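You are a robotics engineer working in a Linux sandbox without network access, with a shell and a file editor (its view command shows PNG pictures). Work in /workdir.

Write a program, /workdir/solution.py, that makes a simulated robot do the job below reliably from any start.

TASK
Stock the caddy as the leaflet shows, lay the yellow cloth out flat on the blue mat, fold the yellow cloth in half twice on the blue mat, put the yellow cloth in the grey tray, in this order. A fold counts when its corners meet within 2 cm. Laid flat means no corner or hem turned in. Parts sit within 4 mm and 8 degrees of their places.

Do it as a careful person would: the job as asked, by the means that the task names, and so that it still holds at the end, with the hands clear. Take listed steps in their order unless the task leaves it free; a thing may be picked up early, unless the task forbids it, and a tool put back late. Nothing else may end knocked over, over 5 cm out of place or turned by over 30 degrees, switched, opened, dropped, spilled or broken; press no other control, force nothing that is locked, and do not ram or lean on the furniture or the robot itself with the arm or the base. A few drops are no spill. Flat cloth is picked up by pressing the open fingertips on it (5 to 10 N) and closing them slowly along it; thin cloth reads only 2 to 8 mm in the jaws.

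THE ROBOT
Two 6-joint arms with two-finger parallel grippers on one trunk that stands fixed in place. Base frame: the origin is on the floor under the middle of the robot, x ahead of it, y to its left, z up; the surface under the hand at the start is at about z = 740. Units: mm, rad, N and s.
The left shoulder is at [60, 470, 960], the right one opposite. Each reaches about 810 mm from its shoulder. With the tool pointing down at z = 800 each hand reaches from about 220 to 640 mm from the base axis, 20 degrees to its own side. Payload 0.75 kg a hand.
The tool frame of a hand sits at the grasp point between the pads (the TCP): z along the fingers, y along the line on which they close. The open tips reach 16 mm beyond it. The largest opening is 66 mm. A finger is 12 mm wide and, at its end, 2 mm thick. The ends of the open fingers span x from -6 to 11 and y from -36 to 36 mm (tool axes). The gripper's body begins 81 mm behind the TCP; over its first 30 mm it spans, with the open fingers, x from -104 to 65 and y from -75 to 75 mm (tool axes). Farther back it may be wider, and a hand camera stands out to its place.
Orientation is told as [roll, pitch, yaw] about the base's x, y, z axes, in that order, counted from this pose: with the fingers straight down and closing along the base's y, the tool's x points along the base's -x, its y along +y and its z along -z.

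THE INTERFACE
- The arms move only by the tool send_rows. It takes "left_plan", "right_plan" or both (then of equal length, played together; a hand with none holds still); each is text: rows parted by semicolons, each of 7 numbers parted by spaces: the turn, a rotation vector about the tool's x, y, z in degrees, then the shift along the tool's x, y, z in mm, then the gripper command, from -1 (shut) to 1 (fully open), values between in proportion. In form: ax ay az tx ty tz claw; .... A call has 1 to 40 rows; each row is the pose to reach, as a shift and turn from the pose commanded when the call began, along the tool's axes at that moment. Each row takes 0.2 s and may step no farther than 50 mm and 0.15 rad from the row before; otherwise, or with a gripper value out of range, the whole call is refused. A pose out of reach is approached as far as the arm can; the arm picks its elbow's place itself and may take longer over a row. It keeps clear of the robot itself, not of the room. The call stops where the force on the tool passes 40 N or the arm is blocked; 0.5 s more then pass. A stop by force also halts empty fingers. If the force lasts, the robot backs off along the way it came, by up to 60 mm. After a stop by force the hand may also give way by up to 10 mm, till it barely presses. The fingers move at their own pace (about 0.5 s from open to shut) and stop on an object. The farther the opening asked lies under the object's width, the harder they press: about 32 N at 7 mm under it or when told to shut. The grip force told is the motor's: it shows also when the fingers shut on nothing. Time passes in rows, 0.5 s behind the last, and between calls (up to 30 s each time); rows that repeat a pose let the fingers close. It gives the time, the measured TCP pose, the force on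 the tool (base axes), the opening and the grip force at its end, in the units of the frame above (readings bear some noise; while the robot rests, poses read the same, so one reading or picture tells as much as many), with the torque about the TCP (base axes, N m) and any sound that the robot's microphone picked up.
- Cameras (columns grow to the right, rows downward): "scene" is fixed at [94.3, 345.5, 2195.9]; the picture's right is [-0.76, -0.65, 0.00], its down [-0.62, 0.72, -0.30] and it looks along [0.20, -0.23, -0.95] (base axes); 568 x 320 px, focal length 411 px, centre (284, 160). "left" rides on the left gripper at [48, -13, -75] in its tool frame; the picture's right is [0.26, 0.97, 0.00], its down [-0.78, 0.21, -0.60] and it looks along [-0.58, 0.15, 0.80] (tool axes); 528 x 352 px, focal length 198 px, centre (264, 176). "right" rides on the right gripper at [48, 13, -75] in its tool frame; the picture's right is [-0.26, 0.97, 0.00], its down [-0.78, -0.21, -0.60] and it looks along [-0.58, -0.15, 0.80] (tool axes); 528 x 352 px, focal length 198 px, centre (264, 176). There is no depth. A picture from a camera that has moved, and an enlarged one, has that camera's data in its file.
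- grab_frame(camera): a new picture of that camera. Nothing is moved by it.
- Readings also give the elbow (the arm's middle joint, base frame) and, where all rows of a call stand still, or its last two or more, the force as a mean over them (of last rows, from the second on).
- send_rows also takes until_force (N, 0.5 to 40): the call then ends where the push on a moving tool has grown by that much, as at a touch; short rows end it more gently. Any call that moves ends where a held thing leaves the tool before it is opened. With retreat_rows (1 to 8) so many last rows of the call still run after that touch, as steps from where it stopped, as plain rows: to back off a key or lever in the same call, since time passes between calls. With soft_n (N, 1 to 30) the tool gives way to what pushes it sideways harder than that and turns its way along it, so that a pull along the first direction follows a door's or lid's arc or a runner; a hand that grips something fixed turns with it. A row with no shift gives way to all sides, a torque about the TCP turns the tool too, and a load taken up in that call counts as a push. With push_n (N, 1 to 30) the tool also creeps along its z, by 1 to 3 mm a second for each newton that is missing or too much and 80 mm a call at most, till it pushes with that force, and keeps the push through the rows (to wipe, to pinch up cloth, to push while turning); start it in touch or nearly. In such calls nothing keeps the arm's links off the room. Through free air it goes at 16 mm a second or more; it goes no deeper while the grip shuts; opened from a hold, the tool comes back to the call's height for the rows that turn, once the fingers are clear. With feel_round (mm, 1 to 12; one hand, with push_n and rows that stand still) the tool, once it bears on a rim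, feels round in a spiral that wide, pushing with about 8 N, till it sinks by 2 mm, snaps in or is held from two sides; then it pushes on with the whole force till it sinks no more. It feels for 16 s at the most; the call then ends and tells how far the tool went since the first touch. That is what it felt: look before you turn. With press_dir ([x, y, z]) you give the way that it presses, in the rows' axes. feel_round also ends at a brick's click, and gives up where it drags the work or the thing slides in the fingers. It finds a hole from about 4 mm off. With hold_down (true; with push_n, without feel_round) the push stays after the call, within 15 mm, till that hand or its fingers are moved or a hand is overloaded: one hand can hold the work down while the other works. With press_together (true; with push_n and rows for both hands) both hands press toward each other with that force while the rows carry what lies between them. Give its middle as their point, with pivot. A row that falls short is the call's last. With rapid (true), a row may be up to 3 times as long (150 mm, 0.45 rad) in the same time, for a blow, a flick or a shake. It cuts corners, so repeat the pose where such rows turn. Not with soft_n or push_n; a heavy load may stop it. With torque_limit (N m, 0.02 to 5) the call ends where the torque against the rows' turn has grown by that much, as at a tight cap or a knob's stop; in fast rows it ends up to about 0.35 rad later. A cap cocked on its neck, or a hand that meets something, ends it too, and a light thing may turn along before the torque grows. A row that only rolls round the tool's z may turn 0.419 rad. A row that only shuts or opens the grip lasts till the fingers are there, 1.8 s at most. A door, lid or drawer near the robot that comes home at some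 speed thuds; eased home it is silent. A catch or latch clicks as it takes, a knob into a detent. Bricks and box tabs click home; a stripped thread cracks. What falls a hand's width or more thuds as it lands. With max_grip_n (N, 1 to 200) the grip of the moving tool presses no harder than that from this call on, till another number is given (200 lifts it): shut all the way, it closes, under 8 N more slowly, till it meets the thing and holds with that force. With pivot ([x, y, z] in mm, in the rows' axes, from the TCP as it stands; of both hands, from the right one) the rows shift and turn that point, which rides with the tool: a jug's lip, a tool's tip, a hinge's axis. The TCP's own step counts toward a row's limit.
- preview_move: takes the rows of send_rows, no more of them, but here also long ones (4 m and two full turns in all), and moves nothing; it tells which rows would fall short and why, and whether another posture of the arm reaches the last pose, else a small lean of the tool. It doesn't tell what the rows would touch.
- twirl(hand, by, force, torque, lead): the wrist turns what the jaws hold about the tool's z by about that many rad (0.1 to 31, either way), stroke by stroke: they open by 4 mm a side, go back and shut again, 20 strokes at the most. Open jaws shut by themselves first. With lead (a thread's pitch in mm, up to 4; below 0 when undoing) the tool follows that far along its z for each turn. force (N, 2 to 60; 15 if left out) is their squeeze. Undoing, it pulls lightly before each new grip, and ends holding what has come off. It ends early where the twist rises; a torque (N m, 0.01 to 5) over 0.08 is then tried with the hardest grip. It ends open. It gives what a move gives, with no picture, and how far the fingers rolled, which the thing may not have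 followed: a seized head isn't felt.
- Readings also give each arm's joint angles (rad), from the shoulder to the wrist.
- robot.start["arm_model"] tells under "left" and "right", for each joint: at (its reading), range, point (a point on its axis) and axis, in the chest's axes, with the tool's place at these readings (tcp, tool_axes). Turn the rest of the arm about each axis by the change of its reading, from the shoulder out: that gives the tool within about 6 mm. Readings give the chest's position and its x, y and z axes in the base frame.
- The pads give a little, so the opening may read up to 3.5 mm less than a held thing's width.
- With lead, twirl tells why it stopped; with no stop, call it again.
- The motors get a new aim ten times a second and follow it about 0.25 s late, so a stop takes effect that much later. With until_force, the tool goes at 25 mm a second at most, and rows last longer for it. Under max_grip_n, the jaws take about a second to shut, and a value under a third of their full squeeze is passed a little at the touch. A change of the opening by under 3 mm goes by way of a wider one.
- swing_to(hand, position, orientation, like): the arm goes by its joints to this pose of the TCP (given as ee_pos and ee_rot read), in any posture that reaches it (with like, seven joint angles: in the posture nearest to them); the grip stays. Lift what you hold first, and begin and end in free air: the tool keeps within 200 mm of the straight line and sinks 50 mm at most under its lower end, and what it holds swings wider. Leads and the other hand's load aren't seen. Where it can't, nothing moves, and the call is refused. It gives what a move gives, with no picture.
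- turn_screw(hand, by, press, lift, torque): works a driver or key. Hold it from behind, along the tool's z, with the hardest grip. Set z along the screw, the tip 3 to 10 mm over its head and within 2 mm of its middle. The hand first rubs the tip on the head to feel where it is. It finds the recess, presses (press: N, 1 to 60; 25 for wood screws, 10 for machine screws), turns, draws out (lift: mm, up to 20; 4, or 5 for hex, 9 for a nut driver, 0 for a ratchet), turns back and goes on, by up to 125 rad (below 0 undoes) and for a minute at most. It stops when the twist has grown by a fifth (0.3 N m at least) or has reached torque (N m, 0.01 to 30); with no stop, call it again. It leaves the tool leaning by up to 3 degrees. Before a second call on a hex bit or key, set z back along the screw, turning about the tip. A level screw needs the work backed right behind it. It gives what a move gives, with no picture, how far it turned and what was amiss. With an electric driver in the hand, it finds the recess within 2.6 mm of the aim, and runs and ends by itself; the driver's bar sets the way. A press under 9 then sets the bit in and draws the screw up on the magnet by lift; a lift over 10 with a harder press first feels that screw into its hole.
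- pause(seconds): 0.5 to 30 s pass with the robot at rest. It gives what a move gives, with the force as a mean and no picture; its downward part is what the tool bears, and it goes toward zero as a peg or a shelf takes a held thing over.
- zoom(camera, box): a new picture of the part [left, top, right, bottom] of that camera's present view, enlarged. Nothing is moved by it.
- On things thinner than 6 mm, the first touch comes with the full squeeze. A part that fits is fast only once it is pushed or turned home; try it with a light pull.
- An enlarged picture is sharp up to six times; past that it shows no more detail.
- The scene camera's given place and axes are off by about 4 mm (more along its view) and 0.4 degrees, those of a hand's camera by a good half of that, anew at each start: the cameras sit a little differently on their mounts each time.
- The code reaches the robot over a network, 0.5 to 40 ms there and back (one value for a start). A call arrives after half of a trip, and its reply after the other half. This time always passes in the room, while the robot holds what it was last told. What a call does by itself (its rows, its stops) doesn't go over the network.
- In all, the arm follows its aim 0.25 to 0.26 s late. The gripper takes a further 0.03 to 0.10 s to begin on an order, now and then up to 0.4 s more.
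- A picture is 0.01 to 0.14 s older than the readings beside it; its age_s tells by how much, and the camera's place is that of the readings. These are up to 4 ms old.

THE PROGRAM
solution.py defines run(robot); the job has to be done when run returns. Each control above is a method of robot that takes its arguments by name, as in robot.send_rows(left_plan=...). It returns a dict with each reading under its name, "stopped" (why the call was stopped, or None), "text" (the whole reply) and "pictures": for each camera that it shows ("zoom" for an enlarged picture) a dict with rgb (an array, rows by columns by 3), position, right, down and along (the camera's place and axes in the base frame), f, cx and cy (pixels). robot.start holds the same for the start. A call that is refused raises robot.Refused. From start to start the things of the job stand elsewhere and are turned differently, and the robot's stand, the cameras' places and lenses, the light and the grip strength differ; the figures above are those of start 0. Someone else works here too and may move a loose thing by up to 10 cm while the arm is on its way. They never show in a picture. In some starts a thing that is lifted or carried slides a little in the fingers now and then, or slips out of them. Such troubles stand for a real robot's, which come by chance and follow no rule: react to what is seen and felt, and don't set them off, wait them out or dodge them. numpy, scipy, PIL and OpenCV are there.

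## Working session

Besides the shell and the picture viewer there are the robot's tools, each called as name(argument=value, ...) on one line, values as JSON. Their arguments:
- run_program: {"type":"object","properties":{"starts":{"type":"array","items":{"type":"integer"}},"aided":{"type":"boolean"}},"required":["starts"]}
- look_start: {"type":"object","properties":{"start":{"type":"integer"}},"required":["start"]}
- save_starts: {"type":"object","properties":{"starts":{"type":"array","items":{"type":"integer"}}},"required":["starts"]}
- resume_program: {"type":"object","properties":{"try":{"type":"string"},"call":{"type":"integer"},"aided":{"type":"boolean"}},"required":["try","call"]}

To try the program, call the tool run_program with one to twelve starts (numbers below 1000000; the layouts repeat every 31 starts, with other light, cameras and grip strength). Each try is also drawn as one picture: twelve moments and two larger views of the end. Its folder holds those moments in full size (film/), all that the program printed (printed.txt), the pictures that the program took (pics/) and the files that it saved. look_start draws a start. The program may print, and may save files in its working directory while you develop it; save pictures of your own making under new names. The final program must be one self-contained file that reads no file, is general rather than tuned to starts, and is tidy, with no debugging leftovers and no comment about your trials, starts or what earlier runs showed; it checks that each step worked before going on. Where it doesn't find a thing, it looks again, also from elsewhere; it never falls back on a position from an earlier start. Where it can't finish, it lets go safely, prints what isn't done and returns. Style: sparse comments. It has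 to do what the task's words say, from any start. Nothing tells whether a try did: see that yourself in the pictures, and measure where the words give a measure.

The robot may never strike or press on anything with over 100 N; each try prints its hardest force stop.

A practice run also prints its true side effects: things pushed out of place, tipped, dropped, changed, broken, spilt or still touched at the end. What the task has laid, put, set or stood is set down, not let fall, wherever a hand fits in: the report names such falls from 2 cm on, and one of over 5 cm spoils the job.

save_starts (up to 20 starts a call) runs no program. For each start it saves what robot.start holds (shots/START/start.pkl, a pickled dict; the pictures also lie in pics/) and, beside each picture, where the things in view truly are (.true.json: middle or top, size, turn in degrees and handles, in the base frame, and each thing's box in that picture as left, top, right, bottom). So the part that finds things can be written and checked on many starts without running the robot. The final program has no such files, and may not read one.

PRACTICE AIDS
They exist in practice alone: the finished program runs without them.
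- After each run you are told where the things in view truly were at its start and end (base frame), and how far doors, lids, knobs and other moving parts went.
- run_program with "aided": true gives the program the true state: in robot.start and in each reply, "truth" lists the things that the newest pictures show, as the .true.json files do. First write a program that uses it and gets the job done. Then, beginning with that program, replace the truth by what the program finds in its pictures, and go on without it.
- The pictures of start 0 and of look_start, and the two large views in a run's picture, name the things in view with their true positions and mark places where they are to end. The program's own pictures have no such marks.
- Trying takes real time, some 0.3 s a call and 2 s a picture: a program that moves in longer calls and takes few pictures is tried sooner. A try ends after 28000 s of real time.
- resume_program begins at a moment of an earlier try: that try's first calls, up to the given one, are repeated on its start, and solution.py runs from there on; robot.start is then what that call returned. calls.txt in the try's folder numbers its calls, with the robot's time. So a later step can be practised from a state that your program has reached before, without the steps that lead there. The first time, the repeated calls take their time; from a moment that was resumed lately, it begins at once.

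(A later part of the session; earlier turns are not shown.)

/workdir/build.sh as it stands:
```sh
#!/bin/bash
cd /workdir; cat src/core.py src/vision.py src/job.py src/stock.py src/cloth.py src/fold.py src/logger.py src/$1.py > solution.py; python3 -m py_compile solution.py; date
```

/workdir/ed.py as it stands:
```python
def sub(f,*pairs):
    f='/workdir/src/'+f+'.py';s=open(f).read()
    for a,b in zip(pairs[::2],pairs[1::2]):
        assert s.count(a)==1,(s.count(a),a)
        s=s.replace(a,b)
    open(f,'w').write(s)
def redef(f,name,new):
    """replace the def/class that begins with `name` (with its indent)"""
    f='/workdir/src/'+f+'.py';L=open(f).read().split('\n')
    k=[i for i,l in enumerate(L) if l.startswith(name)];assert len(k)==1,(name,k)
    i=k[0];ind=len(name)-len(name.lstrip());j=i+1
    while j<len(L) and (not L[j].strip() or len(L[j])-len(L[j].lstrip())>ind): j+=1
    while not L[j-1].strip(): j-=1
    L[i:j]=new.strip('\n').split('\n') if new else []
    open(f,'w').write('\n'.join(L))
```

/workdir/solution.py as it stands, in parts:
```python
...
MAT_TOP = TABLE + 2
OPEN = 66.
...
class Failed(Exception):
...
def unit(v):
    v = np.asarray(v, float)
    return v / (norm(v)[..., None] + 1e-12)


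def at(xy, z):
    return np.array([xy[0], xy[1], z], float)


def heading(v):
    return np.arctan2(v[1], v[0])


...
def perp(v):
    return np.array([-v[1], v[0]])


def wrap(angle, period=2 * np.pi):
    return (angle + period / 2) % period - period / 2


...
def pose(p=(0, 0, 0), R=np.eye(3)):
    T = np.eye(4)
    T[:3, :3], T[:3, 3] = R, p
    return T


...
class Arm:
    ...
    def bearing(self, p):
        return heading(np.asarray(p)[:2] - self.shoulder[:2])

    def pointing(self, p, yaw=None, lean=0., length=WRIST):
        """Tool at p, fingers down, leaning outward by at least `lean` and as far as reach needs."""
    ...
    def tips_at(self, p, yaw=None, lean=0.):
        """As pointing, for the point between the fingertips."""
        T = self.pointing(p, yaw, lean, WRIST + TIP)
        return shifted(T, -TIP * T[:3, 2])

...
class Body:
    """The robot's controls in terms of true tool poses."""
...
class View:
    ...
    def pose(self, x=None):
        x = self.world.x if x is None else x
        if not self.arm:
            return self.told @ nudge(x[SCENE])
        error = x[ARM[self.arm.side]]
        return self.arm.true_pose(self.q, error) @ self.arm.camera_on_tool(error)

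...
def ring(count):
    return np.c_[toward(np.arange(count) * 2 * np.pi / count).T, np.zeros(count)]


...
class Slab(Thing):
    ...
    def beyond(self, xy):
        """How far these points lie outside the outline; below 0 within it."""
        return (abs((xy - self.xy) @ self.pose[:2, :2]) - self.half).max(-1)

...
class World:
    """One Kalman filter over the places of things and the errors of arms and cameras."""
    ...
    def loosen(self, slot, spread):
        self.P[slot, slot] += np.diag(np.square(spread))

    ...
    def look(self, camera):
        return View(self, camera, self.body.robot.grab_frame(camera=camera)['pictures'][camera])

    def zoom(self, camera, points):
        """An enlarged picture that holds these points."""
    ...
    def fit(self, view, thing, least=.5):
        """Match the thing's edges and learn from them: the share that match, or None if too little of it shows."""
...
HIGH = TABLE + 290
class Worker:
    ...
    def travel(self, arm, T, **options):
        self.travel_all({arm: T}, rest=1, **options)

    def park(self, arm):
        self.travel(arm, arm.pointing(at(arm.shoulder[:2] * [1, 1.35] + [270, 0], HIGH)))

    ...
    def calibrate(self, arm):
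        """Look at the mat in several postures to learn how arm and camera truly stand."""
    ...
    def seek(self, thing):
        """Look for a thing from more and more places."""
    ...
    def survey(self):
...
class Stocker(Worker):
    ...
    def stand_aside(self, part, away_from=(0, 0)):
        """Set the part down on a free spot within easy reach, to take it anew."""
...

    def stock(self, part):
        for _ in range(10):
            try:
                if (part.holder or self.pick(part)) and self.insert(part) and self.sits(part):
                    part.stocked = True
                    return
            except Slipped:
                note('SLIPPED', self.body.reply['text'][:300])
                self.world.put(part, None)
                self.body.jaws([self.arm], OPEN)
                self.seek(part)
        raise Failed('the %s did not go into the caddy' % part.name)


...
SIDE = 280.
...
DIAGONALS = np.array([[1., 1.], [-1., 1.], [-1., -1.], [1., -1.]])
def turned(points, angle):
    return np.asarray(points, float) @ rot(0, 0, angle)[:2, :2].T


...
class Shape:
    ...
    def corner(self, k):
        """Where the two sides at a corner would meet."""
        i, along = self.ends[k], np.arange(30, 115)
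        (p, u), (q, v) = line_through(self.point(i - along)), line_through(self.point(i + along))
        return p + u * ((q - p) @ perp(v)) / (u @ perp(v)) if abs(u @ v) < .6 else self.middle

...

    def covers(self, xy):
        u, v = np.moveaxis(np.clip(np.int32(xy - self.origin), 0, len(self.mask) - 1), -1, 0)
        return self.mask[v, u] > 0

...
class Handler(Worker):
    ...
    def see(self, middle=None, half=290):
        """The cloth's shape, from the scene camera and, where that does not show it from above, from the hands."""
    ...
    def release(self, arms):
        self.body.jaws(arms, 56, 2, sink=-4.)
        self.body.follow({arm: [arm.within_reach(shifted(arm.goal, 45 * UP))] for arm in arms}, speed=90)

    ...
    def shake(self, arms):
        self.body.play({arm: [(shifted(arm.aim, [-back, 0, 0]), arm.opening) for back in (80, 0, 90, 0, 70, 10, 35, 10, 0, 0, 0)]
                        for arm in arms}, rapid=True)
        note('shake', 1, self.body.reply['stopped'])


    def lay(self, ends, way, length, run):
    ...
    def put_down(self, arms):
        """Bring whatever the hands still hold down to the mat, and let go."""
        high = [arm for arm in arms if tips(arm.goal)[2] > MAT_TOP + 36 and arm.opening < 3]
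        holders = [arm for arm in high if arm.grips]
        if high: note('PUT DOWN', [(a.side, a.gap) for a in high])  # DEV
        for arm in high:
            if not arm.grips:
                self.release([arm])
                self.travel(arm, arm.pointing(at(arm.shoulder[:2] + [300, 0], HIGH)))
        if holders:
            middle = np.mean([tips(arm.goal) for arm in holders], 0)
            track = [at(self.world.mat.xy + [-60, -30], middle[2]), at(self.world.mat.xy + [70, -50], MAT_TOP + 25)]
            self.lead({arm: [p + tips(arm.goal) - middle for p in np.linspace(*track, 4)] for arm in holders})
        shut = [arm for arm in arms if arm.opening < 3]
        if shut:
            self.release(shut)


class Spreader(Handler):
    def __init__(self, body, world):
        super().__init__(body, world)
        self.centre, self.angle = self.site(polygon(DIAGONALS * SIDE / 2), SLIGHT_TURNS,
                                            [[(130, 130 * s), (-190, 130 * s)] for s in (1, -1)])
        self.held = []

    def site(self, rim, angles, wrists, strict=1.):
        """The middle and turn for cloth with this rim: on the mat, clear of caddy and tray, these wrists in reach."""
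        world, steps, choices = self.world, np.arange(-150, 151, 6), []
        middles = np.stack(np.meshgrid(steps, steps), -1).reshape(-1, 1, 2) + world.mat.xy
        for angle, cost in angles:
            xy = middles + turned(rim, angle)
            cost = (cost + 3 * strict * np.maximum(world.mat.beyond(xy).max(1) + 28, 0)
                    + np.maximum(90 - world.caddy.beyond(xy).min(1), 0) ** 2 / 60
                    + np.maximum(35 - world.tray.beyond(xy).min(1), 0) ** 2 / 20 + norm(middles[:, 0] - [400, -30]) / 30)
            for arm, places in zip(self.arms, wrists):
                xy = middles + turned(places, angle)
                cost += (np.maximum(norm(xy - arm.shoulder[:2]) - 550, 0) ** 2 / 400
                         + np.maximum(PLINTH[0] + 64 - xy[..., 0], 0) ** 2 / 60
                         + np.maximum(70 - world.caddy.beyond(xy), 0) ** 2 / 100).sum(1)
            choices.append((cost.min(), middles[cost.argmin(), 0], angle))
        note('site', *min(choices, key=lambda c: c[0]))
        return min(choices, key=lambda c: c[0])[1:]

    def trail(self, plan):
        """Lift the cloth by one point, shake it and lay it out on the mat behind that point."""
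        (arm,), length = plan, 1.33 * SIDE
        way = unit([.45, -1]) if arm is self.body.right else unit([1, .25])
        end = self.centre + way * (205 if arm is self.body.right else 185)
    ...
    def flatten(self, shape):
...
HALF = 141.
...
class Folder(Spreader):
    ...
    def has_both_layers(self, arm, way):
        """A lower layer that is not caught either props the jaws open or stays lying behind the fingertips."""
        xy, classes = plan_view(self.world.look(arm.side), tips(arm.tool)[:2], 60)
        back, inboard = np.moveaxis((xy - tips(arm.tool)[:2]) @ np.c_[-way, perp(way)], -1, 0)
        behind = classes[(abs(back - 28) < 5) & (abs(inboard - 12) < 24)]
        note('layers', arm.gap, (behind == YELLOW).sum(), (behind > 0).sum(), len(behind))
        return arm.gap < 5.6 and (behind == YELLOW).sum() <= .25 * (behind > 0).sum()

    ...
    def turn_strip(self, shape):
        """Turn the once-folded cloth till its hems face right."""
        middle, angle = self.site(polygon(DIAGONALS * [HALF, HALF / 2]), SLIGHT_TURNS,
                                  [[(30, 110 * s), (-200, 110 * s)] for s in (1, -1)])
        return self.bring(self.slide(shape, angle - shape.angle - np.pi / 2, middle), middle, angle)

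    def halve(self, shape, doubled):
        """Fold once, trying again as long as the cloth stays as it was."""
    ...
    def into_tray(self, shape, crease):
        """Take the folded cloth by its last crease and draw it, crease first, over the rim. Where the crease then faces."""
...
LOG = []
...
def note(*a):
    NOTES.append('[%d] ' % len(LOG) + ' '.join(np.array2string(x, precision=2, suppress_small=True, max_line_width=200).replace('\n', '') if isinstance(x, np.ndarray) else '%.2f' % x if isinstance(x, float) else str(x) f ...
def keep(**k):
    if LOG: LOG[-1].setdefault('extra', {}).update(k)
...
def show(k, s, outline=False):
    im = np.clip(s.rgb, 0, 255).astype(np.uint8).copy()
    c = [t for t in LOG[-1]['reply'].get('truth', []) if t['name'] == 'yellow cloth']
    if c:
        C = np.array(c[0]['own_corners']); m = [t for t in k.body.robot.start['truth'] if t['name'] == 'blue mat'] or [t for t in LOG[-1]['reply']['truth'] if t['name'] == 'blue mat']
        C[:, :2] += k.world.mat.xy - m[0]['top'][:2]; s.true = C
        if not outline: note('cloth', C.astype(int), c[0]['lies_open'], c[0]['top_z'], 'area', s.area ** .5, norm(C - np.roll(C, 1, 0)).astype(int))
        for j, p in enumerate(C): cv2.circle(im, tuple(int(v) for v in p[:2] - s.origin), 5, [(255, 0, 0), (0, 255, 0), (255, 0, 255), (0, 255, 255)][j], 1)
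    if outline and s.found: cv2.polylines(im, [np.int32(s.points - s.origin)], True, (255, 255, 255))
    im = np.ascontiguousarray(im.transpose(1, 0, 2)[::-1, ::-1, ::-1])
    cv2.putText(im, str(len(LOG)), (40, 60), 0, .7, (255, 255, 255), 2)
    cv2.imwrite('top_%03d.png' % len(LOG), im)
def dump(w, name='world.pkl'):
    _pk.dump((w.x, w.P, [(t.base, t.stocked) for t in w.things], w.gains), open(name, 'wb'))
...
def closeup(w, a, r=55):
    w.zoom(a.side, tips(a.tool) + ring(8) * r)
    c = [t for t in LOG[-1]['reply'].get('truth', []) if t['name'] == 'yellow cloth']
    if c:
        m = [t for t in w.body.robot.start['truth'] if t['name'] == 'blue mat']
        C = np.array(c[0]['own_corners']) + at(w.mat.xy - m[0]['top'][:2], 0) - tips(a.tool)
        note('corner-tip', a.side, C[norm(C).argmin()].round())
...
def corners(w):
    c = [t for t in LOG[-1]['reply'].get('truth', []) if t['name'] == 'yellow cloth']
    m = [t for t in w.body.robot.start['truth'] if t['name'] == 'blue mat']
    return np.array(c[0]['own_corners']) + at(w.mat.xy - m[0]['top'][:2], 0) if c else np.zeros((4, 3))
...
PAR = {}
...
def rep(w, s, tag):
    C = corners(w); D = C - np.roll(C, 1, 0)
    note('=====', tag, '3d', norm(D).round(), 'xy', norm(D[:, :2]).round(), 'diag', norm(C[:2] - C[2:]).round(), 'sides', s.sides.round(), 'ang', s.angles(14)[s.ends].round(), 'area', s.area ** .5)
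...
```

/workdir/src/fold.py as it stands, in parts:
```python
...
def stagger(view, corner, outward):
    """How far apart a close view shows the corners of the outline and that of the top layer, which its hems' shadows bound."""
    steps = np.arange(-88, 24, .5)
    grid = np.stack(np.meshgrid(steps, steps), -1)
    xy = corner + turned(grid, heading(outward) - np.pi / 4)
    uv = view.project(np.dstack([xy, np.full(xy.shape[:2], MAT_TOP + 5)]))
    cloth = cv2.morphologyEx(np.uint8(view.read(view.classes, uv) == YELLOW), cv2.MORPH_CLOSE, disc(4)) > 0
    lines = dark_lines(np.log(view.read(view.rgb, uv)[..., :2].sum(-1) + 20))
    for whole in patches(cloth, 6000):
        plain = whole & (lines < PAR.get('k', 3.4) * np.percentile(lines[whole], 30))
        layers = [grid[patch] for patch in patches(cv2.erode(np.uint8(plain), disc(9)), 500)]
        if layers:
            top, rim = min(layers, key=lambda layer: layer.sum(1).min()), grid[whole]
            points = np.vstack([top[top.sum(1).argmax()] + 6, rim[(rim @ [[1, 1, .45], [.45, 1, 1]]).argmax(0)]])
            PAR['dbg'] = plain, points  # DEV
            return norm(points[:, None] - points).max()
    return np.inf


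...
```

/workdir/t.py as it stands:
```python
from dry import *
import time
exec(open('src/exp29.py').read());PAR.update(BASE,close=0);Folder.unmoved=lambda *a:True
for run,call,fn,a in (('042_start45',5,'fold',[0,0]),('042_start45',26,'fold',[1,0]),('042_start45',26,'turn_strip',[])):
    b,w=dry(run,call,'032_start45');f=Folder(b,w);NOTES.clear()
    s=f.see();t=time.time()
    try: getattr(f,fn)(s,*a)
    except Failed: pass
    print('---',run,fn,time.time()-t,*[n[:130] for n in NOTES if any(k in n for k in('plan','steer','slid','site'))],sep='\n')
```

```bash
cd /workdir && python3 - <<'E'
from ed import *
sub('fold',"PAR.get('k', 3.4)","3.6",
"return arm.gap < 5.6 and","return 1.75 < arm.gap < 5.6 and",
'"""A lower layer that is not caught either props the jaws open or stays lying behind the fingertips."""','"""A lower layer that is not caught shows in the jaws\' gap or stays lying behind the fingertips."""',
"""        self.release([arm])
        return crease
""",'''        self.release([arm])
        return crease

    def corner_gap(self, shape, k):
        """How far apart the layers' corners lie. A layer that hides another one makes the folded cloth broader."""
        arm, outward = self.body.right, unit(turned(DIAGONALS[k], shape.angle))
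        spot = shape.quad[k] - 24 * outward
        spin = np.clip(wrap(heading(-outward) - arm.bearing(spot)), -2.2, 2.2)
        self.travel(arm, arm.tips_at(at(spot, MAT_TOP + 105), arm.bearing(spot) + spin), opening=OPEN)
        view = self.world.zoom(arm.side, at(spot - 28 * outward, MAT_TOP) + ring(8) * 72)
        keep(close=PAR['tag'], spot=spot, corner=shape.quad[k], cam=view.pose(), out=outward, C=corners(self.world), points=shape.points, gain=self.world.gains['right'])
        note('gap', stagger(view, shape.quad[k], outward), np.array(shape.breadths(k)))
        return max(stagger(view, shape.quad[k], outward), *(2 * wrap(b - 3, HALF) for b in shape.breadths(k)))

    def fold_twice(self, shape, limit):
        """The shape that comes of it, and whether its corners meet."""
        shape = self.halve(shape, False)
        rep(self.world, shape, 'fold1'); PAR['tag'] = 'fold1'  # DEV
        self.held = list(shape.quad[1:3])
        if abs(shape.sides - [HALF, SIDE] * 2).max() > 35:
            return shape, False
        shape = self.turn_strip(shape)
        rep(self.world, shape, 'turned')  # DEV
        self.held = list(shape.quad[:2])
        if abs(shape.sides - [SIDE, HALF] * 2).max() > 35 or any(self.corner_gap(shape, k) > limit + 5 for k in (3, 2)):
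            return shape, False
        shape = self.halve(shape, True)
        rep(self.world, shape, 'fold2'); PAR['tag'] = 'fold2'  # DEV
        self.held = list(shape.quad[:3])
        return shape, abs(shape.sides - HALF).max() < 25 and self.corner_gap(shape, 3) < limit

    def sight_tray(self):
        arm, tray = self.body.right, self.world.tray
        self.travel(arm, arm.pointing(at(tray.xy - [70, 0], HIGH - 40)))
        self.world.loosen(tray.slot, [3, 3, 0, 0, 0, .02])
        if not self.world.fit(self.world.look(arm.side), tray, .4):
            self.seek(tray)

    def put_away(self, shape, limit):
        """The shape that comes of it, and whether it lies in the tray with its corners still together."""
        tray, crease = self.world.tray, np.array([-1., 0.])
        for _ in range(5):
            self.sight_tray()
            crease = self.into_tray(shape, crease)
            shape = self.see(tray.xy + [0, 100])
            rep(self.world, shape, 'tray'); PAR['tag'] = 'tray'; note('in', tray.beyond(shape.points).max(), shape.middle - tray.xy)  # DEV
            k = (unit(shape.quad - shape.middle) @ (perp(crease) - crease)).argmax()
            self.held = list(np.delete(shape.quad, k, 0))
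            if abs(shape.sides - HALF).max() > 30:
                break
            if tray.beyond(shape.points).max() < -3:
                return shape, self.corner_gap(shape, k) < limit
        return shape, False


# ---------------------------------------------------------------- the job

STEPS = ('stocking the caddy', 'laying the cloth flat', 'folding it twice', 'putting it in the tray')
GAP_LIMITS = 17, 18, 18, 19, 19, 20, 20, 20


class Job:
    def __init__(self, robot):
        self.body = Body(robot)
        self.world = World(self.body)
        self.worker = Stocker(self.body, self.world)
        self.done = 0

    def stock_caddy(self):
        self.worker.survey()
        for part in self.world.parts:
            note('==', part.name, self.body.reply['time_s'])
            self.worker.stock(part)
        self.done = 1

    def stow_cloth(self):
        self.worker.park(self.body.left)
        self.worker.calibrate(self.body.right)
        self.worker.seek(self.world.tray)
        dump(self.world)  # DEV
        folder = self.worker = Folder(self.body, self.world)
        shape = folder.see(self.world.mat.xy + [100, -200], 380)
        for limit in GAP_LIMITS:
            note('===== flatten', self.body.reply['time_s'])
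            self.done = 1
            shape = folder.flatten(shape)
            rep(self.world, shape, 'flat')  # DEV
            self.done = 2
            shape, folded = folder.fold_twice(shape, limit)
            if folded:
                self.done = 3
                shape, stowed = folder.put_away(shape, limit + 3)
                if stowed:
                    return
        raise Failed('the corners of the cloth do not meet')

    def finish(self):
        """Set down whatever is still held, and draw the hands clear."""
        for step in (self.worker.empty_hands, *(functools.partial(self.worker.park, arm) for arm in self.body.arms.values())):
            with contextlib.suppress(Failed, self.body.robot.Refused):
                step()


''')
sub('cloth','''    def covers(self, xy):''','''    def breadths(self, k):
        """Along and across, beside a corner."""
        local = turned(self.points - self.middle, -self.angle) * DIAGONALS[k]
        return [np.ptp(local[abs(local[:, j].max() - 30 - local[:, j]) < 4, 1 - j]) for j in (0, 1)]

    def covers(self, xy):''',
'''        if shut:
            self.release(shut)
''','''        if shut:
            self.release(shut)

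    def empty_hands(self):
        self.put_down(self.arms)
''',"""        note('shake', 1, self.body.reply['stopped'])

""","")
sub('stock','''    def stock(self, part):''','''    def empty_hands(self):
        for part in self.world.parts:
            if part.holder:
                self.stand_aside(part)

    def stock(self, part):''')
open('/workdir/src/main.py','w').write('''PAR.update(rounds=16, lag1=4, lag2=2, close=0, pins1=(22,), pins2=(55, 22), tmax=1300)  # DEV
@logged  # DEV
def run(robot):
    job = Job(robot)
    try:
        job.stock_caddy()
        job.stow_cloth()
        print('Done.')
    except (Failed, robot.Refused) as trouble:
        print('Stopped: %s. Not done: %s.' % (trouble, ', '.join(STEPS[job.done:])))
    job.finish()
''')
sub('logger',"""    m = [t for t in w.body.robot.start['truth'] if t['name'] == 'blue mat']
    return""","""    m = [t for r in [w.body.robot.start] + [l['reply'] for l in LOG[:12]] for t in r.get('truth', []) if t['name'] == 'blue mat']
    return""","m = [t for t in k.body.robot.start['truth'] if t['name'] == 'blue mat'] or [t for t in LOG[-1]['reply']['truth'] if t['name'] == 'blue mat']","m = [t for r in [k.body.robot.start] + [l['reply'] for l in LOG[:12]] for t in r.get('truth', []) if t['name'] == 'blue mat']")
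E
./build.sh main; python3 t.py 2>&1 | tail -4 | cut -c1-150; python3 -m pyflakes solution.py 2>/dev/null | head
```

```text
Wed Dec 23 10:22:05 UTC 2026
[0] slid right [0 0 0] [ -4.59  -5.44 -12.3 ]
[0] slid right [0 0 0] [ -4.4   -5.43 -12.36]
[0] slid right [0 0 0] [ -4.4   -5.43 -12.36]
[0] slid right [0 0 0] [ -4.4   -5.43 -12.36]
```

run_program(starts=[170,171,172,174,186,187,188,189,190,191,192,193], aided=true)

```text
start 170: the program ran to its end; ended at 1335 s after 640 calls; force stops 0; side effects: none; picture: runs/104_start170/film.png
truly, at the start (base frame, mm): cleaning caddy middle [358.0, 317.0, 757.0], turned -68.0 degrees; alcohol dispenser middle [390.0, 488.0, 789.0], turned 31.0 degrees; flux remover can middle [523.0, 178.0, 804.0], turned -161.0 degrees; lacquer bottle middle [506.0, 268.0, 786.0], turned -18.0 degrees; swab tube middle [640.0, 334.0, 792.0], turned -123.0 degrees; flux bottle middle [454.0, 598.0, 790.0], turned 30.0 degrees; solder tube middle [484.0, 328.0, 780.0], turned -32.0 degrees; yellow cloth middle [599.0, -329.0, 757.0], its own corners [[559.0, -355.0, 740.0], [624.0, -394.0, 754.0], [691.0, -233.0, 741.0], [550.0, -306.0, 744.0]], 22% lying open; blue mat top [425.0, 10.0, 742.0], turned -90.0 degrees; clean tray top [358.0, -325.0, 744.0], turned -90.0 degrees; grey tray middle [358.0, -325.0, 750.0], turned -90.0 degrees
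truly, at the end (base frame, mm): cleaning caddy middle [358.0, 317.0, 757.0], turned -68.0 degrees; alcohol dispenser middle [360.0, 382.0, 794.0], turned 12.0 degrees; flux remover can middle [388.0, 320.0, 807.0], turned -168.0 degrees; lacquer bottle middle [409.0, 265.0, 791.0], turned 125.0 degrees; swab tube middle [302.0, 358.0, 797.0], turned -104.0 degrees; flux bottle middle [328.0, 298.0, 795.0], turned 39.0 degrees; solder tube middle [351.0, 242.0, 785.0], turned 32.0 degrees; yellow cloth middle [425.0, -7.0, 744.0], its own corners [[284.0, -147.0, 743.0], [300.0, 120.0, 761.0], [565.0, 137.0, 752.0], [559.0, -150.0, 755.0]], 96% lying open; blue mat top [425.0, 10.0, 742.0], turned -90.0 degrees; clean tray top [358.0, -325.0, 744.0], turned -90.0 degrees; grey tray middle [358.0, -325.0, 750.0], turned -90.0 degrees
TimeoutError

start 171: the program ran to its end; ended at 1337 s after 682 calls; force stops 0; side effects: none; picture: runs/104_start171/film.png
truly, at the start (base frame, mm): cleaning caddy middle [317.0, 251.0, 757.0], turned -75.0 degrees; alcohol dispenser middle [565.0, 259.0, 789.0], turned 25.0 degrees; flux remover can middle [462.0, 382.0, 802.0], turned -111.0 degrees; lacquer bottle middle [647.0, 182.0, 786.0], turned -179.0 degrees; swab tube middle [506.0, 176.0, 792.0], turned -67.0 degrees; flux bottle middle [435.0, 220.0, 790.0], turned 11.0 degrees; solder tube middle [576.0, 348.0, 780.0], turned 5.0 degrees; yellow cloth middle [633.0, -447.0, 753.0], its own corners [[576.0, -455.0, 740.0], [606.0, -524.0, 748.0], [757.0, -414.0, 741.0], [594.0, -411.0, 744.0]], 27% lying open; blue mat top [425.0, -90.0, 742.0], turned -90.0 degrees; clean tray top [358.0, -425.0, 744.0], turned -90.0 degrees; grey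 tray middle [358.0, -425.0, 750.0], turned -90.0 degrees
truly, at the end (base frame, mm): cleaning caddy middle [318.0, 250.0, 757.0], turned -75.0 degrees; alcohol dispenser middle [327.0, 314.0, 794.0], turned 18.0 degrees; flux remover can middle [347.0, 250.0, 807.0], turned -151.0 degrees; lacquer bottle middle [363.0, 194.0, 791.0], turned -76.0 degrees; swab tube middle [267.0, 299.0, 797.0], turned -42.0 degrees; flux bottle middle [287.0, 235.0, 795.0], turned 28.0 degrees; solder tube middle [303.0, 177.0, 785.0], turned -63.0 degrees; yellow cloth middle [423.0, -61.0, 744.0], its own corners [[295.0, 93.0, 743.0], [285.0, -183.0, 756.0], [554.0, -214.0, 750.0], [559.0, 56.0, 750.0]], 96% lying open; blue mat top [425.0, -90.0, 742.0], turned -90.0 degrees; clean tray top [358.0, -425.0, 744.0], turned -90.0 degrees; grey tray middle [358.0, -425.0, 750.0], turned -90.0 degrees
TimeoutError

start 172: the program ran to its end; ended at 1242 s after 674 calls; force stops 0; side effects: none; picture: runs/104_start172/film.png
truly, at the start (base frame, mm): cleaning caddy middle [357.0, 138.0, 758.0], turned -87.0 degrees; alcohol dispenser middle [517.0, 249.0, 789.0], turned 45.0 degrees; flux remover can middle [506.0, 17.0, 804.0], turned -148.0 degrees; lacquer bottle middle [538.0, 156.0, 786.0], turned 132.0 degrees; swab tube middle [593.0, 377.0, 792.0], turned -51.0 degrees; flux bottle middle [653.0, 171.0, 790.0], turned 33.0 degrees; solder tube middle [446.0, 397.0, 780.0], turned -171.0 degrees; yellow cloth middle [620.0, -470.0, 755.0], its own corners [[562.0, -480.0, 741.0], [601.0, -548.0, 754.0], [741.0, -442.0, 741.0], [598.0, -423.0, 741.0]], 26% lying open; blue mat top [425.0, -90.0, 742.0], turned -90.0 degrees; clean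 tray top [358.0, -425.0, 744.0], turned -90.0 degrees; grey tray middle [358.0, -425.0, 750.0], turned -90.0 degrees
truly, at the end (base frame, mm): cleaning caddy middle [358.0, 137.0, 758.0], turned -87.0 degrees; alcohol dispenser middle [380.0, 199.0, 795.0], turned 37.0 degrees; flux remover can middle [386.0, 132.0, 809.0], turned -158.0 degrees; lacquer bottle middle [388.0, 74.0, 793.0], turned -95.0 degrees; swab tube middle [319.0, 196.0, 798.0], turned -58.0 degrees; flux bottle middle [323.0, 130.0, 797.0], turned 98.0 degrees; solder tube middle [326.0, 69.0, 788.0], turned 113.0 degrees; yellow cloth middle [359.0, -417.0, 747.0], its own corners [[425.0, -348.0, 745.0], [418.0, -352.0, 750.0], [422.0, -341.0, 751.0], [425.0, -349.0, 749.0]], 25% lying open; blue mat top [425.0, -90.0, 742.0], turned -90.0 degrees; clean tray top [358.0, -425.0, 744.0], turned -90.0 degrees; grey tray middle [358.0, -425.0, 750.0], turned -90.0 degrees
Done.

start 174: the program ran to its end; ended at 1352 s after 668 calls; force stops 0; side effects: none; picture: runs/104_start174/film.png
truly, at the start (base frame, mm): cleaning caddy middle [357.0, 193.0, 758.0], turned -90.0 degrees; alcohol dispenser middle [500.0, 233.0, 789.0], turned 21.0 degrees; flux remover can middle [635.0, 296.0, 802.0], turned -80.0 degrees; lacquer bottle middle [515.0, 157.0, 786.0], turned -180.0 degrees; swab tube middle [470.0, 350.0, 792.0], turned -146.0 degrees; flux bottle middle [602.0, 183.0, 790.0], turned -152.0 degrees; solder tube middle [331.0, 401.0, 780.0], turned 126.0 degrees; yellow cloth middle [579.0, -457.0, 755.0], its own corners [[561.0, -506.0, 741.0], [599.0, -540.0, 755.0], [650.0, -356.0, 741.0], [531.0, -438.0, 741.0]], 26% lying open; blue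 mat top [425.0, -90.0, 742.0], turned -90.0 degrees; clean tray top [358.0, -425.0, 744.0], turned -90.0 degrees; grey tray middle [358.0, -425.0, 750.0], turned -90.0 degrees
truly, at the end (base frame, mm): cleaning caddy middle [357.0, 193.0, 758.0], turned -90.0 degrees; alcohol dispenser middle [384.0, 253.0, 794.0], turned 30.0 degrees; flux remover can middle [386.0, 186.0, 809.0], turned -134.0 degrees; lacquer bottle middle [386.0, 128.0, 793.0], turned -57.0 degrees; swab tube middle [319.0, 252.0, 797.0], turned -155.0 degrees; flux bottle middle [323.0, 187.0, 796.0], turned -109.0 degrees; solder tube middle [323.0, 127.0, 787.0], turned 147.0 degrees; yellow cloth middle [385.0, -129.0, 750.0], its own corners [[322.0, 12.0, 743.0], [300.0, -246.0, 765.0], [320.0, -245.0, 766.0], [476.0, -74.0, 743.0]], 47% lying open; blue mat top [425.0, -90.0, 742.0], turned -90.0 degrees; clean tray top [358.0, -425.0, 744.0], turned -90.0 degrees; grey tray middle [358.0, -425.0, 750.0], turned -90.0 degrees
TimeoutError

start 186: the program ran to its end; ended at 1214 s after 636 calls; force stops 0; side effects: none; picture: runs/104_start186/film.png
truly, at the start (base frame, mm): cleaning caddy middle [337.0, 392.0, 757.0], turned -90.0 degrees; alcohol dispenser middle [497.0, 369.0, 789.0], turned 37.0 degrees; flux remover can middle [498.0, 217.0, 804.0], turned -12.0 degrees; lacquer bottle middle [482.0, 449.0, 786.0], turned 27.0 degrees; swab tube middle [571.0, 330.0, 792.0], turned 67.0 degrees; flux bottle middle [430.0, 539.0, 790.0], turned 180.0 degrees; solder tube middle [517.0, 121.0, 782.0], turned 8.0 degrees; yellow cloth middle [602.0, -264.0, 756.0], its own corners [[558.0, -303.0, 741.0], [620.0, -352.0, 751.0], [721.0, -196.0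, 741.0], [554.0, -226.0, 747.0]], 27% lying open; blue mat top [425.0, 60.0, 742.0], turned -90.0 degrees; clean tray top [358.0, -275.0, 744.0], turned -90.0 degrees; grey tray middle [358.0, -275.0, 750.0], turned -90.0 degrees
truly, at the end (base frame, mm): cleaning caddy middle [337.0, 392.0, 757.0], turned -90.0 degrees; alcohol dispenser middle [364.0, 451.0, 794.0], turned 76.0 degrees; flux remover can middle [365.0, 386.0, 807.0], turned -43.0 degrees; lacquer bottle middle [365.0, 326.0, 791.0], turned 107.0 degrees; swab tube middle [301.0, 452.0, 797.0], turned 78.0 degrees; flux bottle middle [302.0, 385.0, 795.0], turned 166.0 degrees; solder tube middle [303.0, 326.0, 785.0], turned 44.0 degrees; yellow cloth middle [473.0, 56.0, 753.0], its own corners [[518.0, 55.0, 743.0], [368.0, 21.0, 743.0], [386.0, 36.0, 747.0], [607.0, 98.0, 766.0]], 41% lying open; blue mat top [425.0, 60.0, 742.0], turned -90.0 degrees; clean tray top [358.0, -275.0, 744.0], turned -90.0 degrees
Stopped: the cloth could not be laid flat. Not done: laying the cloth flat, folding it twice, putting it in the tray.

start 187: the program ran to its end; ended at 365 s after 315 calls; force stops 0; side effects: none; picture: runs/104_start187/film.png
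truly, at the start (base frame, mm): cleaning caddy middle [369.0, 324.0, 757.0], turned -94.0 degrees; alcohol dispenser middle [739.0, 274.0, 789.0], turned 45.0 degrees; flux remover can middle [587.0, 228.0, 802.0], turned 25.0 degrees; lacquer bottle middle [573.0, 461.0, 786.0], turned -49.0 degrees; swab tube middle [653.0, 276.0, 792.0], turned 6.0 degrees; flux bottle middle [327.0, 96.0, 792.0], turned 149.0 degrees; solder tube middle [531.0, 203.0, 780.0], turned 97.0 degrees; yellow cloth middle [639.0, -376.0, 756.0], its own corners [[586.0, -390.0, 740.0], [625.0, -458.0, 751.0], [760.0, -334.0, 741.0], [601.0, -328.0, 741.0]], 28% lying open; blue mat top [475.0, -40.0, 742.0], turned -90.0 degrees; clean tray top [408.0, -375.0, 744.0], turned -90.0 degrees; grey tray middle [408.0, -375.0, 750.0], turned -90.0 degrees
truly, at the end (base frame, mm): cleaning caddy middle [369.0, 324.0, 757.0], turned -94.0 degrees; alcohol dispenser middle [400.0, 383.0, 794.0], turned -73.0 degrees; flux remover can middle [398.0, 315.0, 807.0], turned -35.0 degrees; lacquer bottle middle [394.0, 255.0, 791.0], turned 42.0 degrees; swab tube middle [337.0, 386.0, 797.0], turned 8.0 degrees; flux bottle middle [335.0, 319.0, 795.0], turned -155.0 degrees; solder tube middle [501.0, 418.0, 780.0], turned 128.0 degrees; yellow cloth middle [639.0, -376.0, 756.0], its own corners [[586.0, -390.0, 740.0], [625.0, -458.0, 751.0], [760.0, -334.0, 741.0], [601.0, -328.0, 741.0]], 28% lying open; blue mat top [475.0, -40.0, 742.0], turned -90.0 degrees; clean tray top [408.0, -375.0, 744.0], turned -90.0 degrees; grey tray middle [408.0, -375.0, 750.0], turned -90.0 degrees
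Stopped: the solder tube did not go into the caddy. Not done: stocking the caddy, laying the cloth flat, folding it twice, putting it in the tray.

start 188: the program ran to its end; ended at 188 s after 163 calls; force stops 0; side effects: none; picture: runs/104_start188/film.png
truly, at the start (base frame, mm): cleaning caddy middle [329.0, 331.0, 757.0], turned 68.0 degrees; alcohol dispenser middle [696.0, 247.0, 789.0], turned 134.0 degrees; flux remover can middle [594.0, 375.0, 802.0], turned 178.0 degrees; lacquer bottle middle [501.0, 251.0, 786.0], turned 137.0 degrees; swab tube middle [398.0, 54.0, 794.0], turned 54.0 degrees; flux bottle middle [547.0, 146.0, 790.0], turned -110.0 degrees; solder tube middle [556.0, -46.0, 782.0], turned -19.0 degrees; yellow cloth middle [630.0, -455.0, 755.0], its own corners [[589.0, -497.0, 740.0], [644.0, -541.0, 755.0], [694.0, -354.0, 741.0], [585.0, -426.0, 741.0]], 25% lying open; blue mat top [425.0, -90.0, 742.0], turned -90.0 degrees; clean tray top [358.0, -425.0, 744.0], turned -90.0 degrees; grey tray middle [358.0, -425.0, 750.0], turned -90.0 degrees
truly, at the end (base frame, mm): cleaning caddy middle [329.0, 331.0, 757.0], turned 68.0 degrees; alcohol dispenser middle [282.0, 285.0, 794.0], turned -172.0 degrees; flux remover can middle [307.0, 348.0, 807.0], turned 102.0 degrees; lacquer bottle middle [381.0, 519.0, 759.0], turned 170.0 degrees; swab tube middle [398.0, 54.0, 794.0], turned 54.0 degrees; flux bottle middle [547.0, 146.0, 790.0], turned -110.0 degrees; solder tube middle [556.0, -46.0, 782.0], turned -19.0 degrees; yellow cloth middle [630.0, -455.0, 755.0], its own corners [[589.0, -497.0, 740.0], [644.0, -541.0, 755.0], [694.0, -354.0, 741.0], [585.0, -426.0, 741.0]], 25%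 lying open; blue mat top [425.0, -90.0, 742.0], turned -90.0 degrees; clean tray top [358.0, -425.0, 744.0], turned -90.0 degrees; grey tray middle [358.0, -425.0, 750.0], turned -90.0 degrees
Stopped: the lacquer bottle did not go into the caddy. Not done: stocking the caddy, laying the cloth flat, folding it twice, putting it in the tray.

start 189: the program ran to its end; ended at 1307 s after 672 calls; force stops 1, the hardest at 40 N; side effects: none; picture: runs/104_start189/film.png
truly, at the start (base frame, mm): cleaning caddy middle [363.0, 351.0, 757.0], turned -80.0 degrees; alcohol dispenser middle [622.0, 277.0, 789.0], turned -150.0 degrees; flux remover can middle [510.0, 383.0, 802.0], turned -119.0 degrees; lacquer bottle middle [603.0, 381.0, 786.0], turned 161.0 degrees; swab tube middle [482.0, 142.0, 794.0], turned 99.0 degrees; flux bottle middle [541.0, 144.0, 792.0], turned -13.0 degrees; solder tube middle [509.0, 77.0, 782.0], turned 125.0 degrees; yellow cloth middle [604.0, -382.0, 755.0], its own corners [[565.0, -408.0, 741.0], [613.0, -458.0, 752.0], [699.0, -316.0, 741.0], [566.0, -328.0, 741.0]], 25% lying open; blue mat top [425.0, 10.0, 742.0], turned -90.0 degrees; clean tray top [358.0, -325.0, 744.0], turned -90.0 degrees; grey tray middle [358.0, -325.0, 750.0], turned -90.0 degrees
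truly, at the end (base frame, mm): cleaning caddy middle [363.0, 351.0, 757.0], turned -80.0 degrees; alcohol dispenser middle [379.0, 414.0, 794.0], turned -141.0 degrees; flux remover can middle [393.0, 348.0, 807.0], turned -159.0 degrees; lacquer bottle middle [403.0, 290.0, 791.0], turned -98.0 degrees; swab tube middle [317.0, 403.0, 797.0], turned 122.0 degrees; flux bottle middle [330.0, 338.0, 795.0], turned 25.0 degrees; solder tube middle [340.0, 280.0, 785.0], turned 177.0 degrees; yellow cloth middle [354.0, -315.0, 748.0], its own corners [[426.0, -268.0, 758.0], [407.0, -239.0, 749.0], [408.0, -239.0, 750.0], [404.0, -256.0, 765.0]], 27% lying open; blue mat top [425.0, 10.0, 742.0], turned -90.0 degrees; clean tray top [358.0, -325.0, 744.0], turned -90.0 degrees; grey tray middle [358.0, -325.0, 750.0], turned -90.0 degrees
TimeoutError

start 190: the program ran to its end; ended at 521 s after 339 calls; force stops 0; side effects: none; picture: runs/104_start190/film.png
truly, at the start (base frame, mm): cleaning caddy middle [374.0, 337.0, 757.0], turned 165.0 degrees; alcohol dispenser middle [565.0, 371.0, 789.0], turned 138.0 degrees; flux remover can middle [499.0, 73.0, 804.0], turned -145.0 degrees; lacquer bottle middle [665.0, 427.0, 786.0], turned 6.0 degrees; swab tube middle [592.0, 122.0, 794.0], turned 33.0 degrees; flux bottle middle [512.0, 468.0, 790.0], turned 99.0 degrees; solder tube middle [377.0, 516.0, 780.0], turned 145.0 degrees; yellow cloth middle [623.0, -309.0, 756.0], its own corners [[560.0, -326.0, 740.0], [611.0, -393.0, 744.0], [731.0, -256.0, 741.0], [582.0, -265.0, 744.0]], 27% lying open; blue mat top [425.0, 10.0, 742.0], turned -90.0 degrees; clean tray top [358.0, -325.0, 744.0], turned -90.0 degrees; grey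 tray middle [358.0, -325.0, 750.0], turned -90.0 degrees; leaflet middle [784.0, 114.0, 873.0], turned -83.0 degrees
truly, at the end (base frame, mm): cleaning caddy middle [374.0, 337.0, 757.0], turned 165.0 degrees; alcohol dispenser middle [427.0, 297.0, 794.0], turned 124.0 degrees; flux remover can middle [361.0, 310.0, 807.0], turned -131.0 degrees; lacquer bottle middle [304.0, 326.0, 791.0], turned -6.0 degrees; swab tube middle [443.0, 356.0, 797.0], turned -10.0 degrees; flux bottle middle [378.0, 373.0, 795.0], turned -7.0 degrees; solder tube middle [320.0, 387.0, 785.0], turned 119.0 degrees; yellow cloth middle [355.0, -313.0, 749.0], its own corners [[412.0, -242.0, 745.0], [401.0, -248.0, 759.0], [406.0, -243.0, 762.0], [408.0, -237.0, 745.0]], 26% lying open; blue mat top [425.0, 10.0, 742.0], turned -90.0 degrees; clean tray top [358.0, -325.0, 744.0], turned -90.0 degrees; grey tray middle [358.0, -325.0, 750.0], turned -90.0 degrees
Done.

start 191: the program ran to its end; ended at 1324 s after 666 calls; force stops 0; side effects: none; picture: runs/104_start191/film.png
truly, at the start (base frame, mm): cleaning caddy middle [367.0, 436.0, 757.0], turned 53.0 degrees; alcohol dispenser middle [705.0, 297.0, 789.0], turned 32.0 degrees; flux remover can middle [502.0, 52.0, 804.0], turned 62.0 degrees; lacquer bottle middle [544.0, 485.0, 786.0], turned -158.0 degrees; swab tube middle [477.0, 256.0, 792.0], turned -101.0 degrees; flux bottle middle [316.0, 139.0, 792.0], turned 50.0 degrees; solder tube middle [364.0, 266.0, 780.0], turned 18.0 degrees; yellow cloth middle [591.0, -340.0, 755.0], its own corners [[544.0, -354.0, 741.0], [600.0, -426.0, 754.0], [704.0, -302.0, 741.0], [555.0, -282.0, 741.0]], 26% lying open; blue mat top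 [425.0, 10.0, 742.0], turned -90.0 degrees; clean tray top [358.0, -325.0, 744.0], turned -90.0 degrees; grey tray middle [358.0, -325.0, 750.0], turned -90.0 degrees
truly, at the end (base frame, mm): cleaning caddy middle [367.0, 436.0, 757.0], turned 53.0 degrees; alcohol dispenser middle [309.0, 404.0, 794.0], turned -43.0 degrees; flux remover can middle [350.0, 459.0, 807.0], turned 178.0 degrees; swab tube middle [360.0, 366.0, 797.0], turned -93.0 degrees; flux bottle middle [400.0, 421.0, 795.0], turned 61.0 degrees; yellow cloth middle [458.0, -1.0, 745.0], its own corners [[596.0, -131.0, 744.0], [355.0, -153.0, 750.0], [308.0, 118.0, 754.0], [578.0, 148.0, 743.0]], 92% lying open; blue mat top [425.0, 10.0, 742.0], turned -90.0 degrees; clean tray top [358.0, -325.0, 744.0], turned -90.0 degrees; grey tray middle [358.0, -325.0, 750.0], turned -90.0 degrees
TimeoutError

start 192: the program ran to its end; ended at 1309 s after 711 calls; force stops 0; side effects: none; picture: runs/104_start192/film.png
truly, at the start (base frame, mm): cleaning caddy middle [384.0, 315.0, 757.0], turned 178.0 degrees; alcohol dispenser middle [609.0, 276.0, 789.0], turned 121.0 degrees; flux remover can middle [727.0, 336.0, 802.0], turned -114.0 degrees; lacquer bottle middle [476.0, 53.0, 788.0], turned 116.0 degrees; swab tube middle [520.0, 231.0, 792.0], turned 147.0 degrees; flux bottle middle [282.0, 458.0, 790.0], turned -61.0 degrees; solder tube middle [268.0, 64.0, 782.0], turned -11.0 degrees; yellow cloth middle [624.0, -412.0, 756.0], its own corners [[578.0, -443.0, 741.0], [622.0, -503.0, 754.0], [723.0, -363.0, 741.0], [593.0, -348.0, 741.0]], 31% lying open; blue mat top [425.0, -40.0, 742.0], turned -90.0 degrees; clean tray top [358.0, -375.0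, 744.0], turned -90.0 degrees; grey tray middle [358.0, -375.0, 750.0], turned -90.0 degrees
truly, at the end (base frame, mm): cleaning caddy middle [386.0, 314.0, 757.0], turned 178.0 degrees; alcohol dispenser middle [445.0, 285.0, 794.0], turned 110.0 degrees; flux remover can middle [377.0, 286.0, 807.0], turned -72.0 degrees; lacquer bottle middle [319.0, 288.0, 791.0], turned 140.0 degrees; swab tube middle [448.0, 347.0, 797.0], turned 97.0 degrees; flux bottle middle [381.0, 349.0, 795.0], turned 23.0 degrees; solder tube middle [322.0, 351.0, 785.0], turned -33.0 degrees; yellow cloth middle [488.0, -36.0, 750.0], its own corners [[505.0, -224.0, 754.0], [484.0, -110.0, 743.0], [534.0, 145.0, 743.0], [380.0, -34.0, 743.0]], 37% lying open; blue mat top [425.0, -40.0, 742.0], turned -90.0 degrees; clean tray top [358.0, -375.0, 744.0], turned -90.0 degrees; grey tray middle [358.0, -375.0, 750.0], turned -90.0 degrees
TimeoutError

start 193: the program ran to its end; ended at 1092 s after 521 calls; force stops 0; side effects: none; picture: runs/104_start193/film.png
truly, at the start (base frame, mm): cleaning caddy middle [359.0, 316.0, 757.0], turned -87.0 degrees; alcohol dispenser middle [547.0, 471.0, 789.0], turned -64.0 degrees; flux remover can middle [554.0, 378.0, 802.0], turned -152.0 degrees; lacquer bottle middle [420.0, 73.0, 788.0], turned 95.0 degrees; swab tube middle [459.0, 458.0, 792.0], turned 124.0 degrees; flux bottle middle [657.0, 245.0, 790.0], turned -150.0 degrees; solder tube middle [531.0, 150.0, 782.0], turned 100.0 degrees; yellow cloth middle [631.0, -414.0, 756.0], its own corners [[585.0, -442.0, 741.0], [670.0, -465.0, 741.0], [722.0, -345.0, 741.0], [572.0, -383.0, 743.0]], 27% lying open; blue mat top [475.0, -40.0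, 742.0], turned -90.0 degrees; clean tray top [408.0, -375.0, 744.0], turned -90.0 degrees; grey tray middle [408.0, -375.0, 750.0], turned -90.0 degrees
truly, at the end (base frame, mm): cleaning caddy middle [359.0, 316.0, 757.0], turned -87.0 degrees; alcohol dispenser middle [383.0, 376.0, 794.0], turned -125.0 degrees; flux remover can middle [387.0, 311.0, 807.0], turned 163.0 degrees; lacquer bottle middle [391.0, 251.0, 791.0], turned -131.0 degrees; swab tube middle [320.0, 373.0, 797.0], turned 105.0 degrees; flux bottle middle [325.0, 307.0, 795.0], turned -87.0 degrees; solder tube middle [328.0, 247.0, 785.0], turned 140.0 degrees; yellow cloth middle [389.0, -24.0, 745.0], its own corners [[370.0, 120.0, 747.0], [299.0, -137.0, 743.0], [474.0, -162.0, 750.0], [516.0, 91.0, 757.0]], 75% lying open; blue mat top [475.0, -40.0, 742.0], turned -90.0 degrees; clean tray top [408.0, -375.0, 744.0], turned -90.0 degrees; grey tray middle [408.0, -375.0, 750.0], turned -90.0 degrees
Stopped: the cloth could not be laid flat. Not done: laying the cloth flat, folding it twice, putting it in the tray.
```

```bash
cd /workdir; cat > ops.sh <<'E'
for d in runs/$1_*; do echo -n "${d##*start}: "; grep -h "DO \|===== \|MISSED\|\] gap \|PUT BACK" $d/notes.txt | sed 's/^\[\([0-9]*\)\] ===== flatten.*/\n   @\1/; s/^\[[0-9]*\] //; s/DO //; s/===== turned.*//; s/===== flat .*/FLAT/; s/===== \([a-z0-9]*\) 3d.*xy \[\([^]]*\)\].*/\U\1\E(\2)/; s/MISSED.*/x/; s/gap \([0-9a-z]*\)[.0-9]* \[ *\([0-9]*\)[.0-9]* *\([0-9]*\).*/g\1:\2,\3/; s/\. */ /g; s/  */ /g; s/stroke/s/;s/chord/ch/' | tr '\n' ' ' | sed 's/  */ /g'; echo; done
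E
bash ops.sh 104
```

```text
170:  @206 tip ch hemn s FLAT FOLD1( 8 274 4 273 ) g3:140,284 g4:137,284 FOLD2(29 18 3 10 ) g34:140,156 @322 tip ch hemn hem s hemF s hem s hemF s hem s hemF s hem s hemF s hem s hemF s hem 
171:  @200 tip hemn hem s FLAT FOLD1( 8 274 7 273 ) g2:137,278 g10:141,278 FOLD2( 9 20 4 13 ) g19:149,141 @320 tip hemn hemn ch hemn s FLAT FOLD1( 7 271 17 282 ) g2:133,283 g19:139,283 FOLD2(17 5 23 7 ) g21:148,142 @480 tip ch ch hemn ch tip hemn hem hemF s hem 
172:  @269 tip ch hemn hem hemF s FLAT FOLD1(279 3 282 5 ) g2:134,285 g4:138,285 FOLD2( 8 4 11 11 ) g11:146,139 TRAY( 7 5 21 13 ) g39:141,150 @449 tip hemn hemn s hem s hemF s FLAT FOLD1( 15 279 6 264 ) g12:138,284 g6:139,284 FOLD2(2 7 5 9 ) g3:143,141 TRAY( 1 8 12 9 ) g17:143,144 
174:  @204 tip ch hemn hem FLAT FOLD1( 16 280 9 279 ) g2:141,284 g12:140,284 FOLD2(22 25 47 43 ) g27:158,149 @374 tip ch ch x hemn hemn hem s FLAT FOLD1( 11 265 26 279 ) g25:139,287 @594 hemn ch hemn 
186:  @198 tip x ch hemn hem hemF FLAT FOLD1( 11 277 5 269 ) g18:140,282 g11:141,282 FOLD2( 9 13 27 23 ) g31:146,150 @370 tip tip hemn hemn hemn ch hemn hemn x ch tip x ch tip tip tip 
187: 
188: 
189:  @198 tip ch hemn s FLAT FOLD1( 21 270 10 278 ) g3:143,280 g2:139,280 FOLD2(28 29 9 4 ) g30:158,142 @323 tip ch tip ch hemn hemn ch hemn s FLAT FOLD1( 18 269 8 271 ) g28:138,283 @520 hemn hem s hemF s FLAT FOLD1( 4 278 5 271 ) g11:140,284 g2:141,284 FOLD2( 7 10 2 8 ) g11:149,144 
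190:  @198 tip ch hemn FLAT FOLD1( 10 275 11 275 ) g17:139,281 g5:139,281 FOLD2( 5 14 9 4 ) g11:145,140 TRAY( 6 13 7 6 ) g18:143,149 
191:  @198 tip hemn hemn ch hemn hem hemF s FLAT FOLD1( 13 277 16 275 ) g14:140,281 g2:143,281 PUT BACK FOLD2( 4 21 11 13 ) g17:143,143 @409 tip tip tip ch hemn hem s FLAT FOLD1(271 7 279 17 ) g22:137,280 g5:140,280 FOLD2(14 12 8 8 ) g10:142,142 TRAY(13 22 16 7 ) g22:153,144 @596 tip hemn hemn hem 
192:  @229 tip ch hemn s FLAT FOLD1( 9 271 3 276 ) g3:136,282 g6:141,282 FOLD2(11 22 9 5 ) g21:151,141 @357 x tip tip ch hemn hem s hemF s FLAT FOLD1( 6 273 5 275 ) g3:142,285 g8:140,285 FOLD2(6 6 5 6 ) g11:148,142 TRAY(19 19 4 4 ) g30:146,151 @575 tip hemn ch hemn ch tip ch 
193:  @198 tip ch hemn hem hemF hem s x s hemF hem hemF s hem s hemF hem hemF hem hemF 
```

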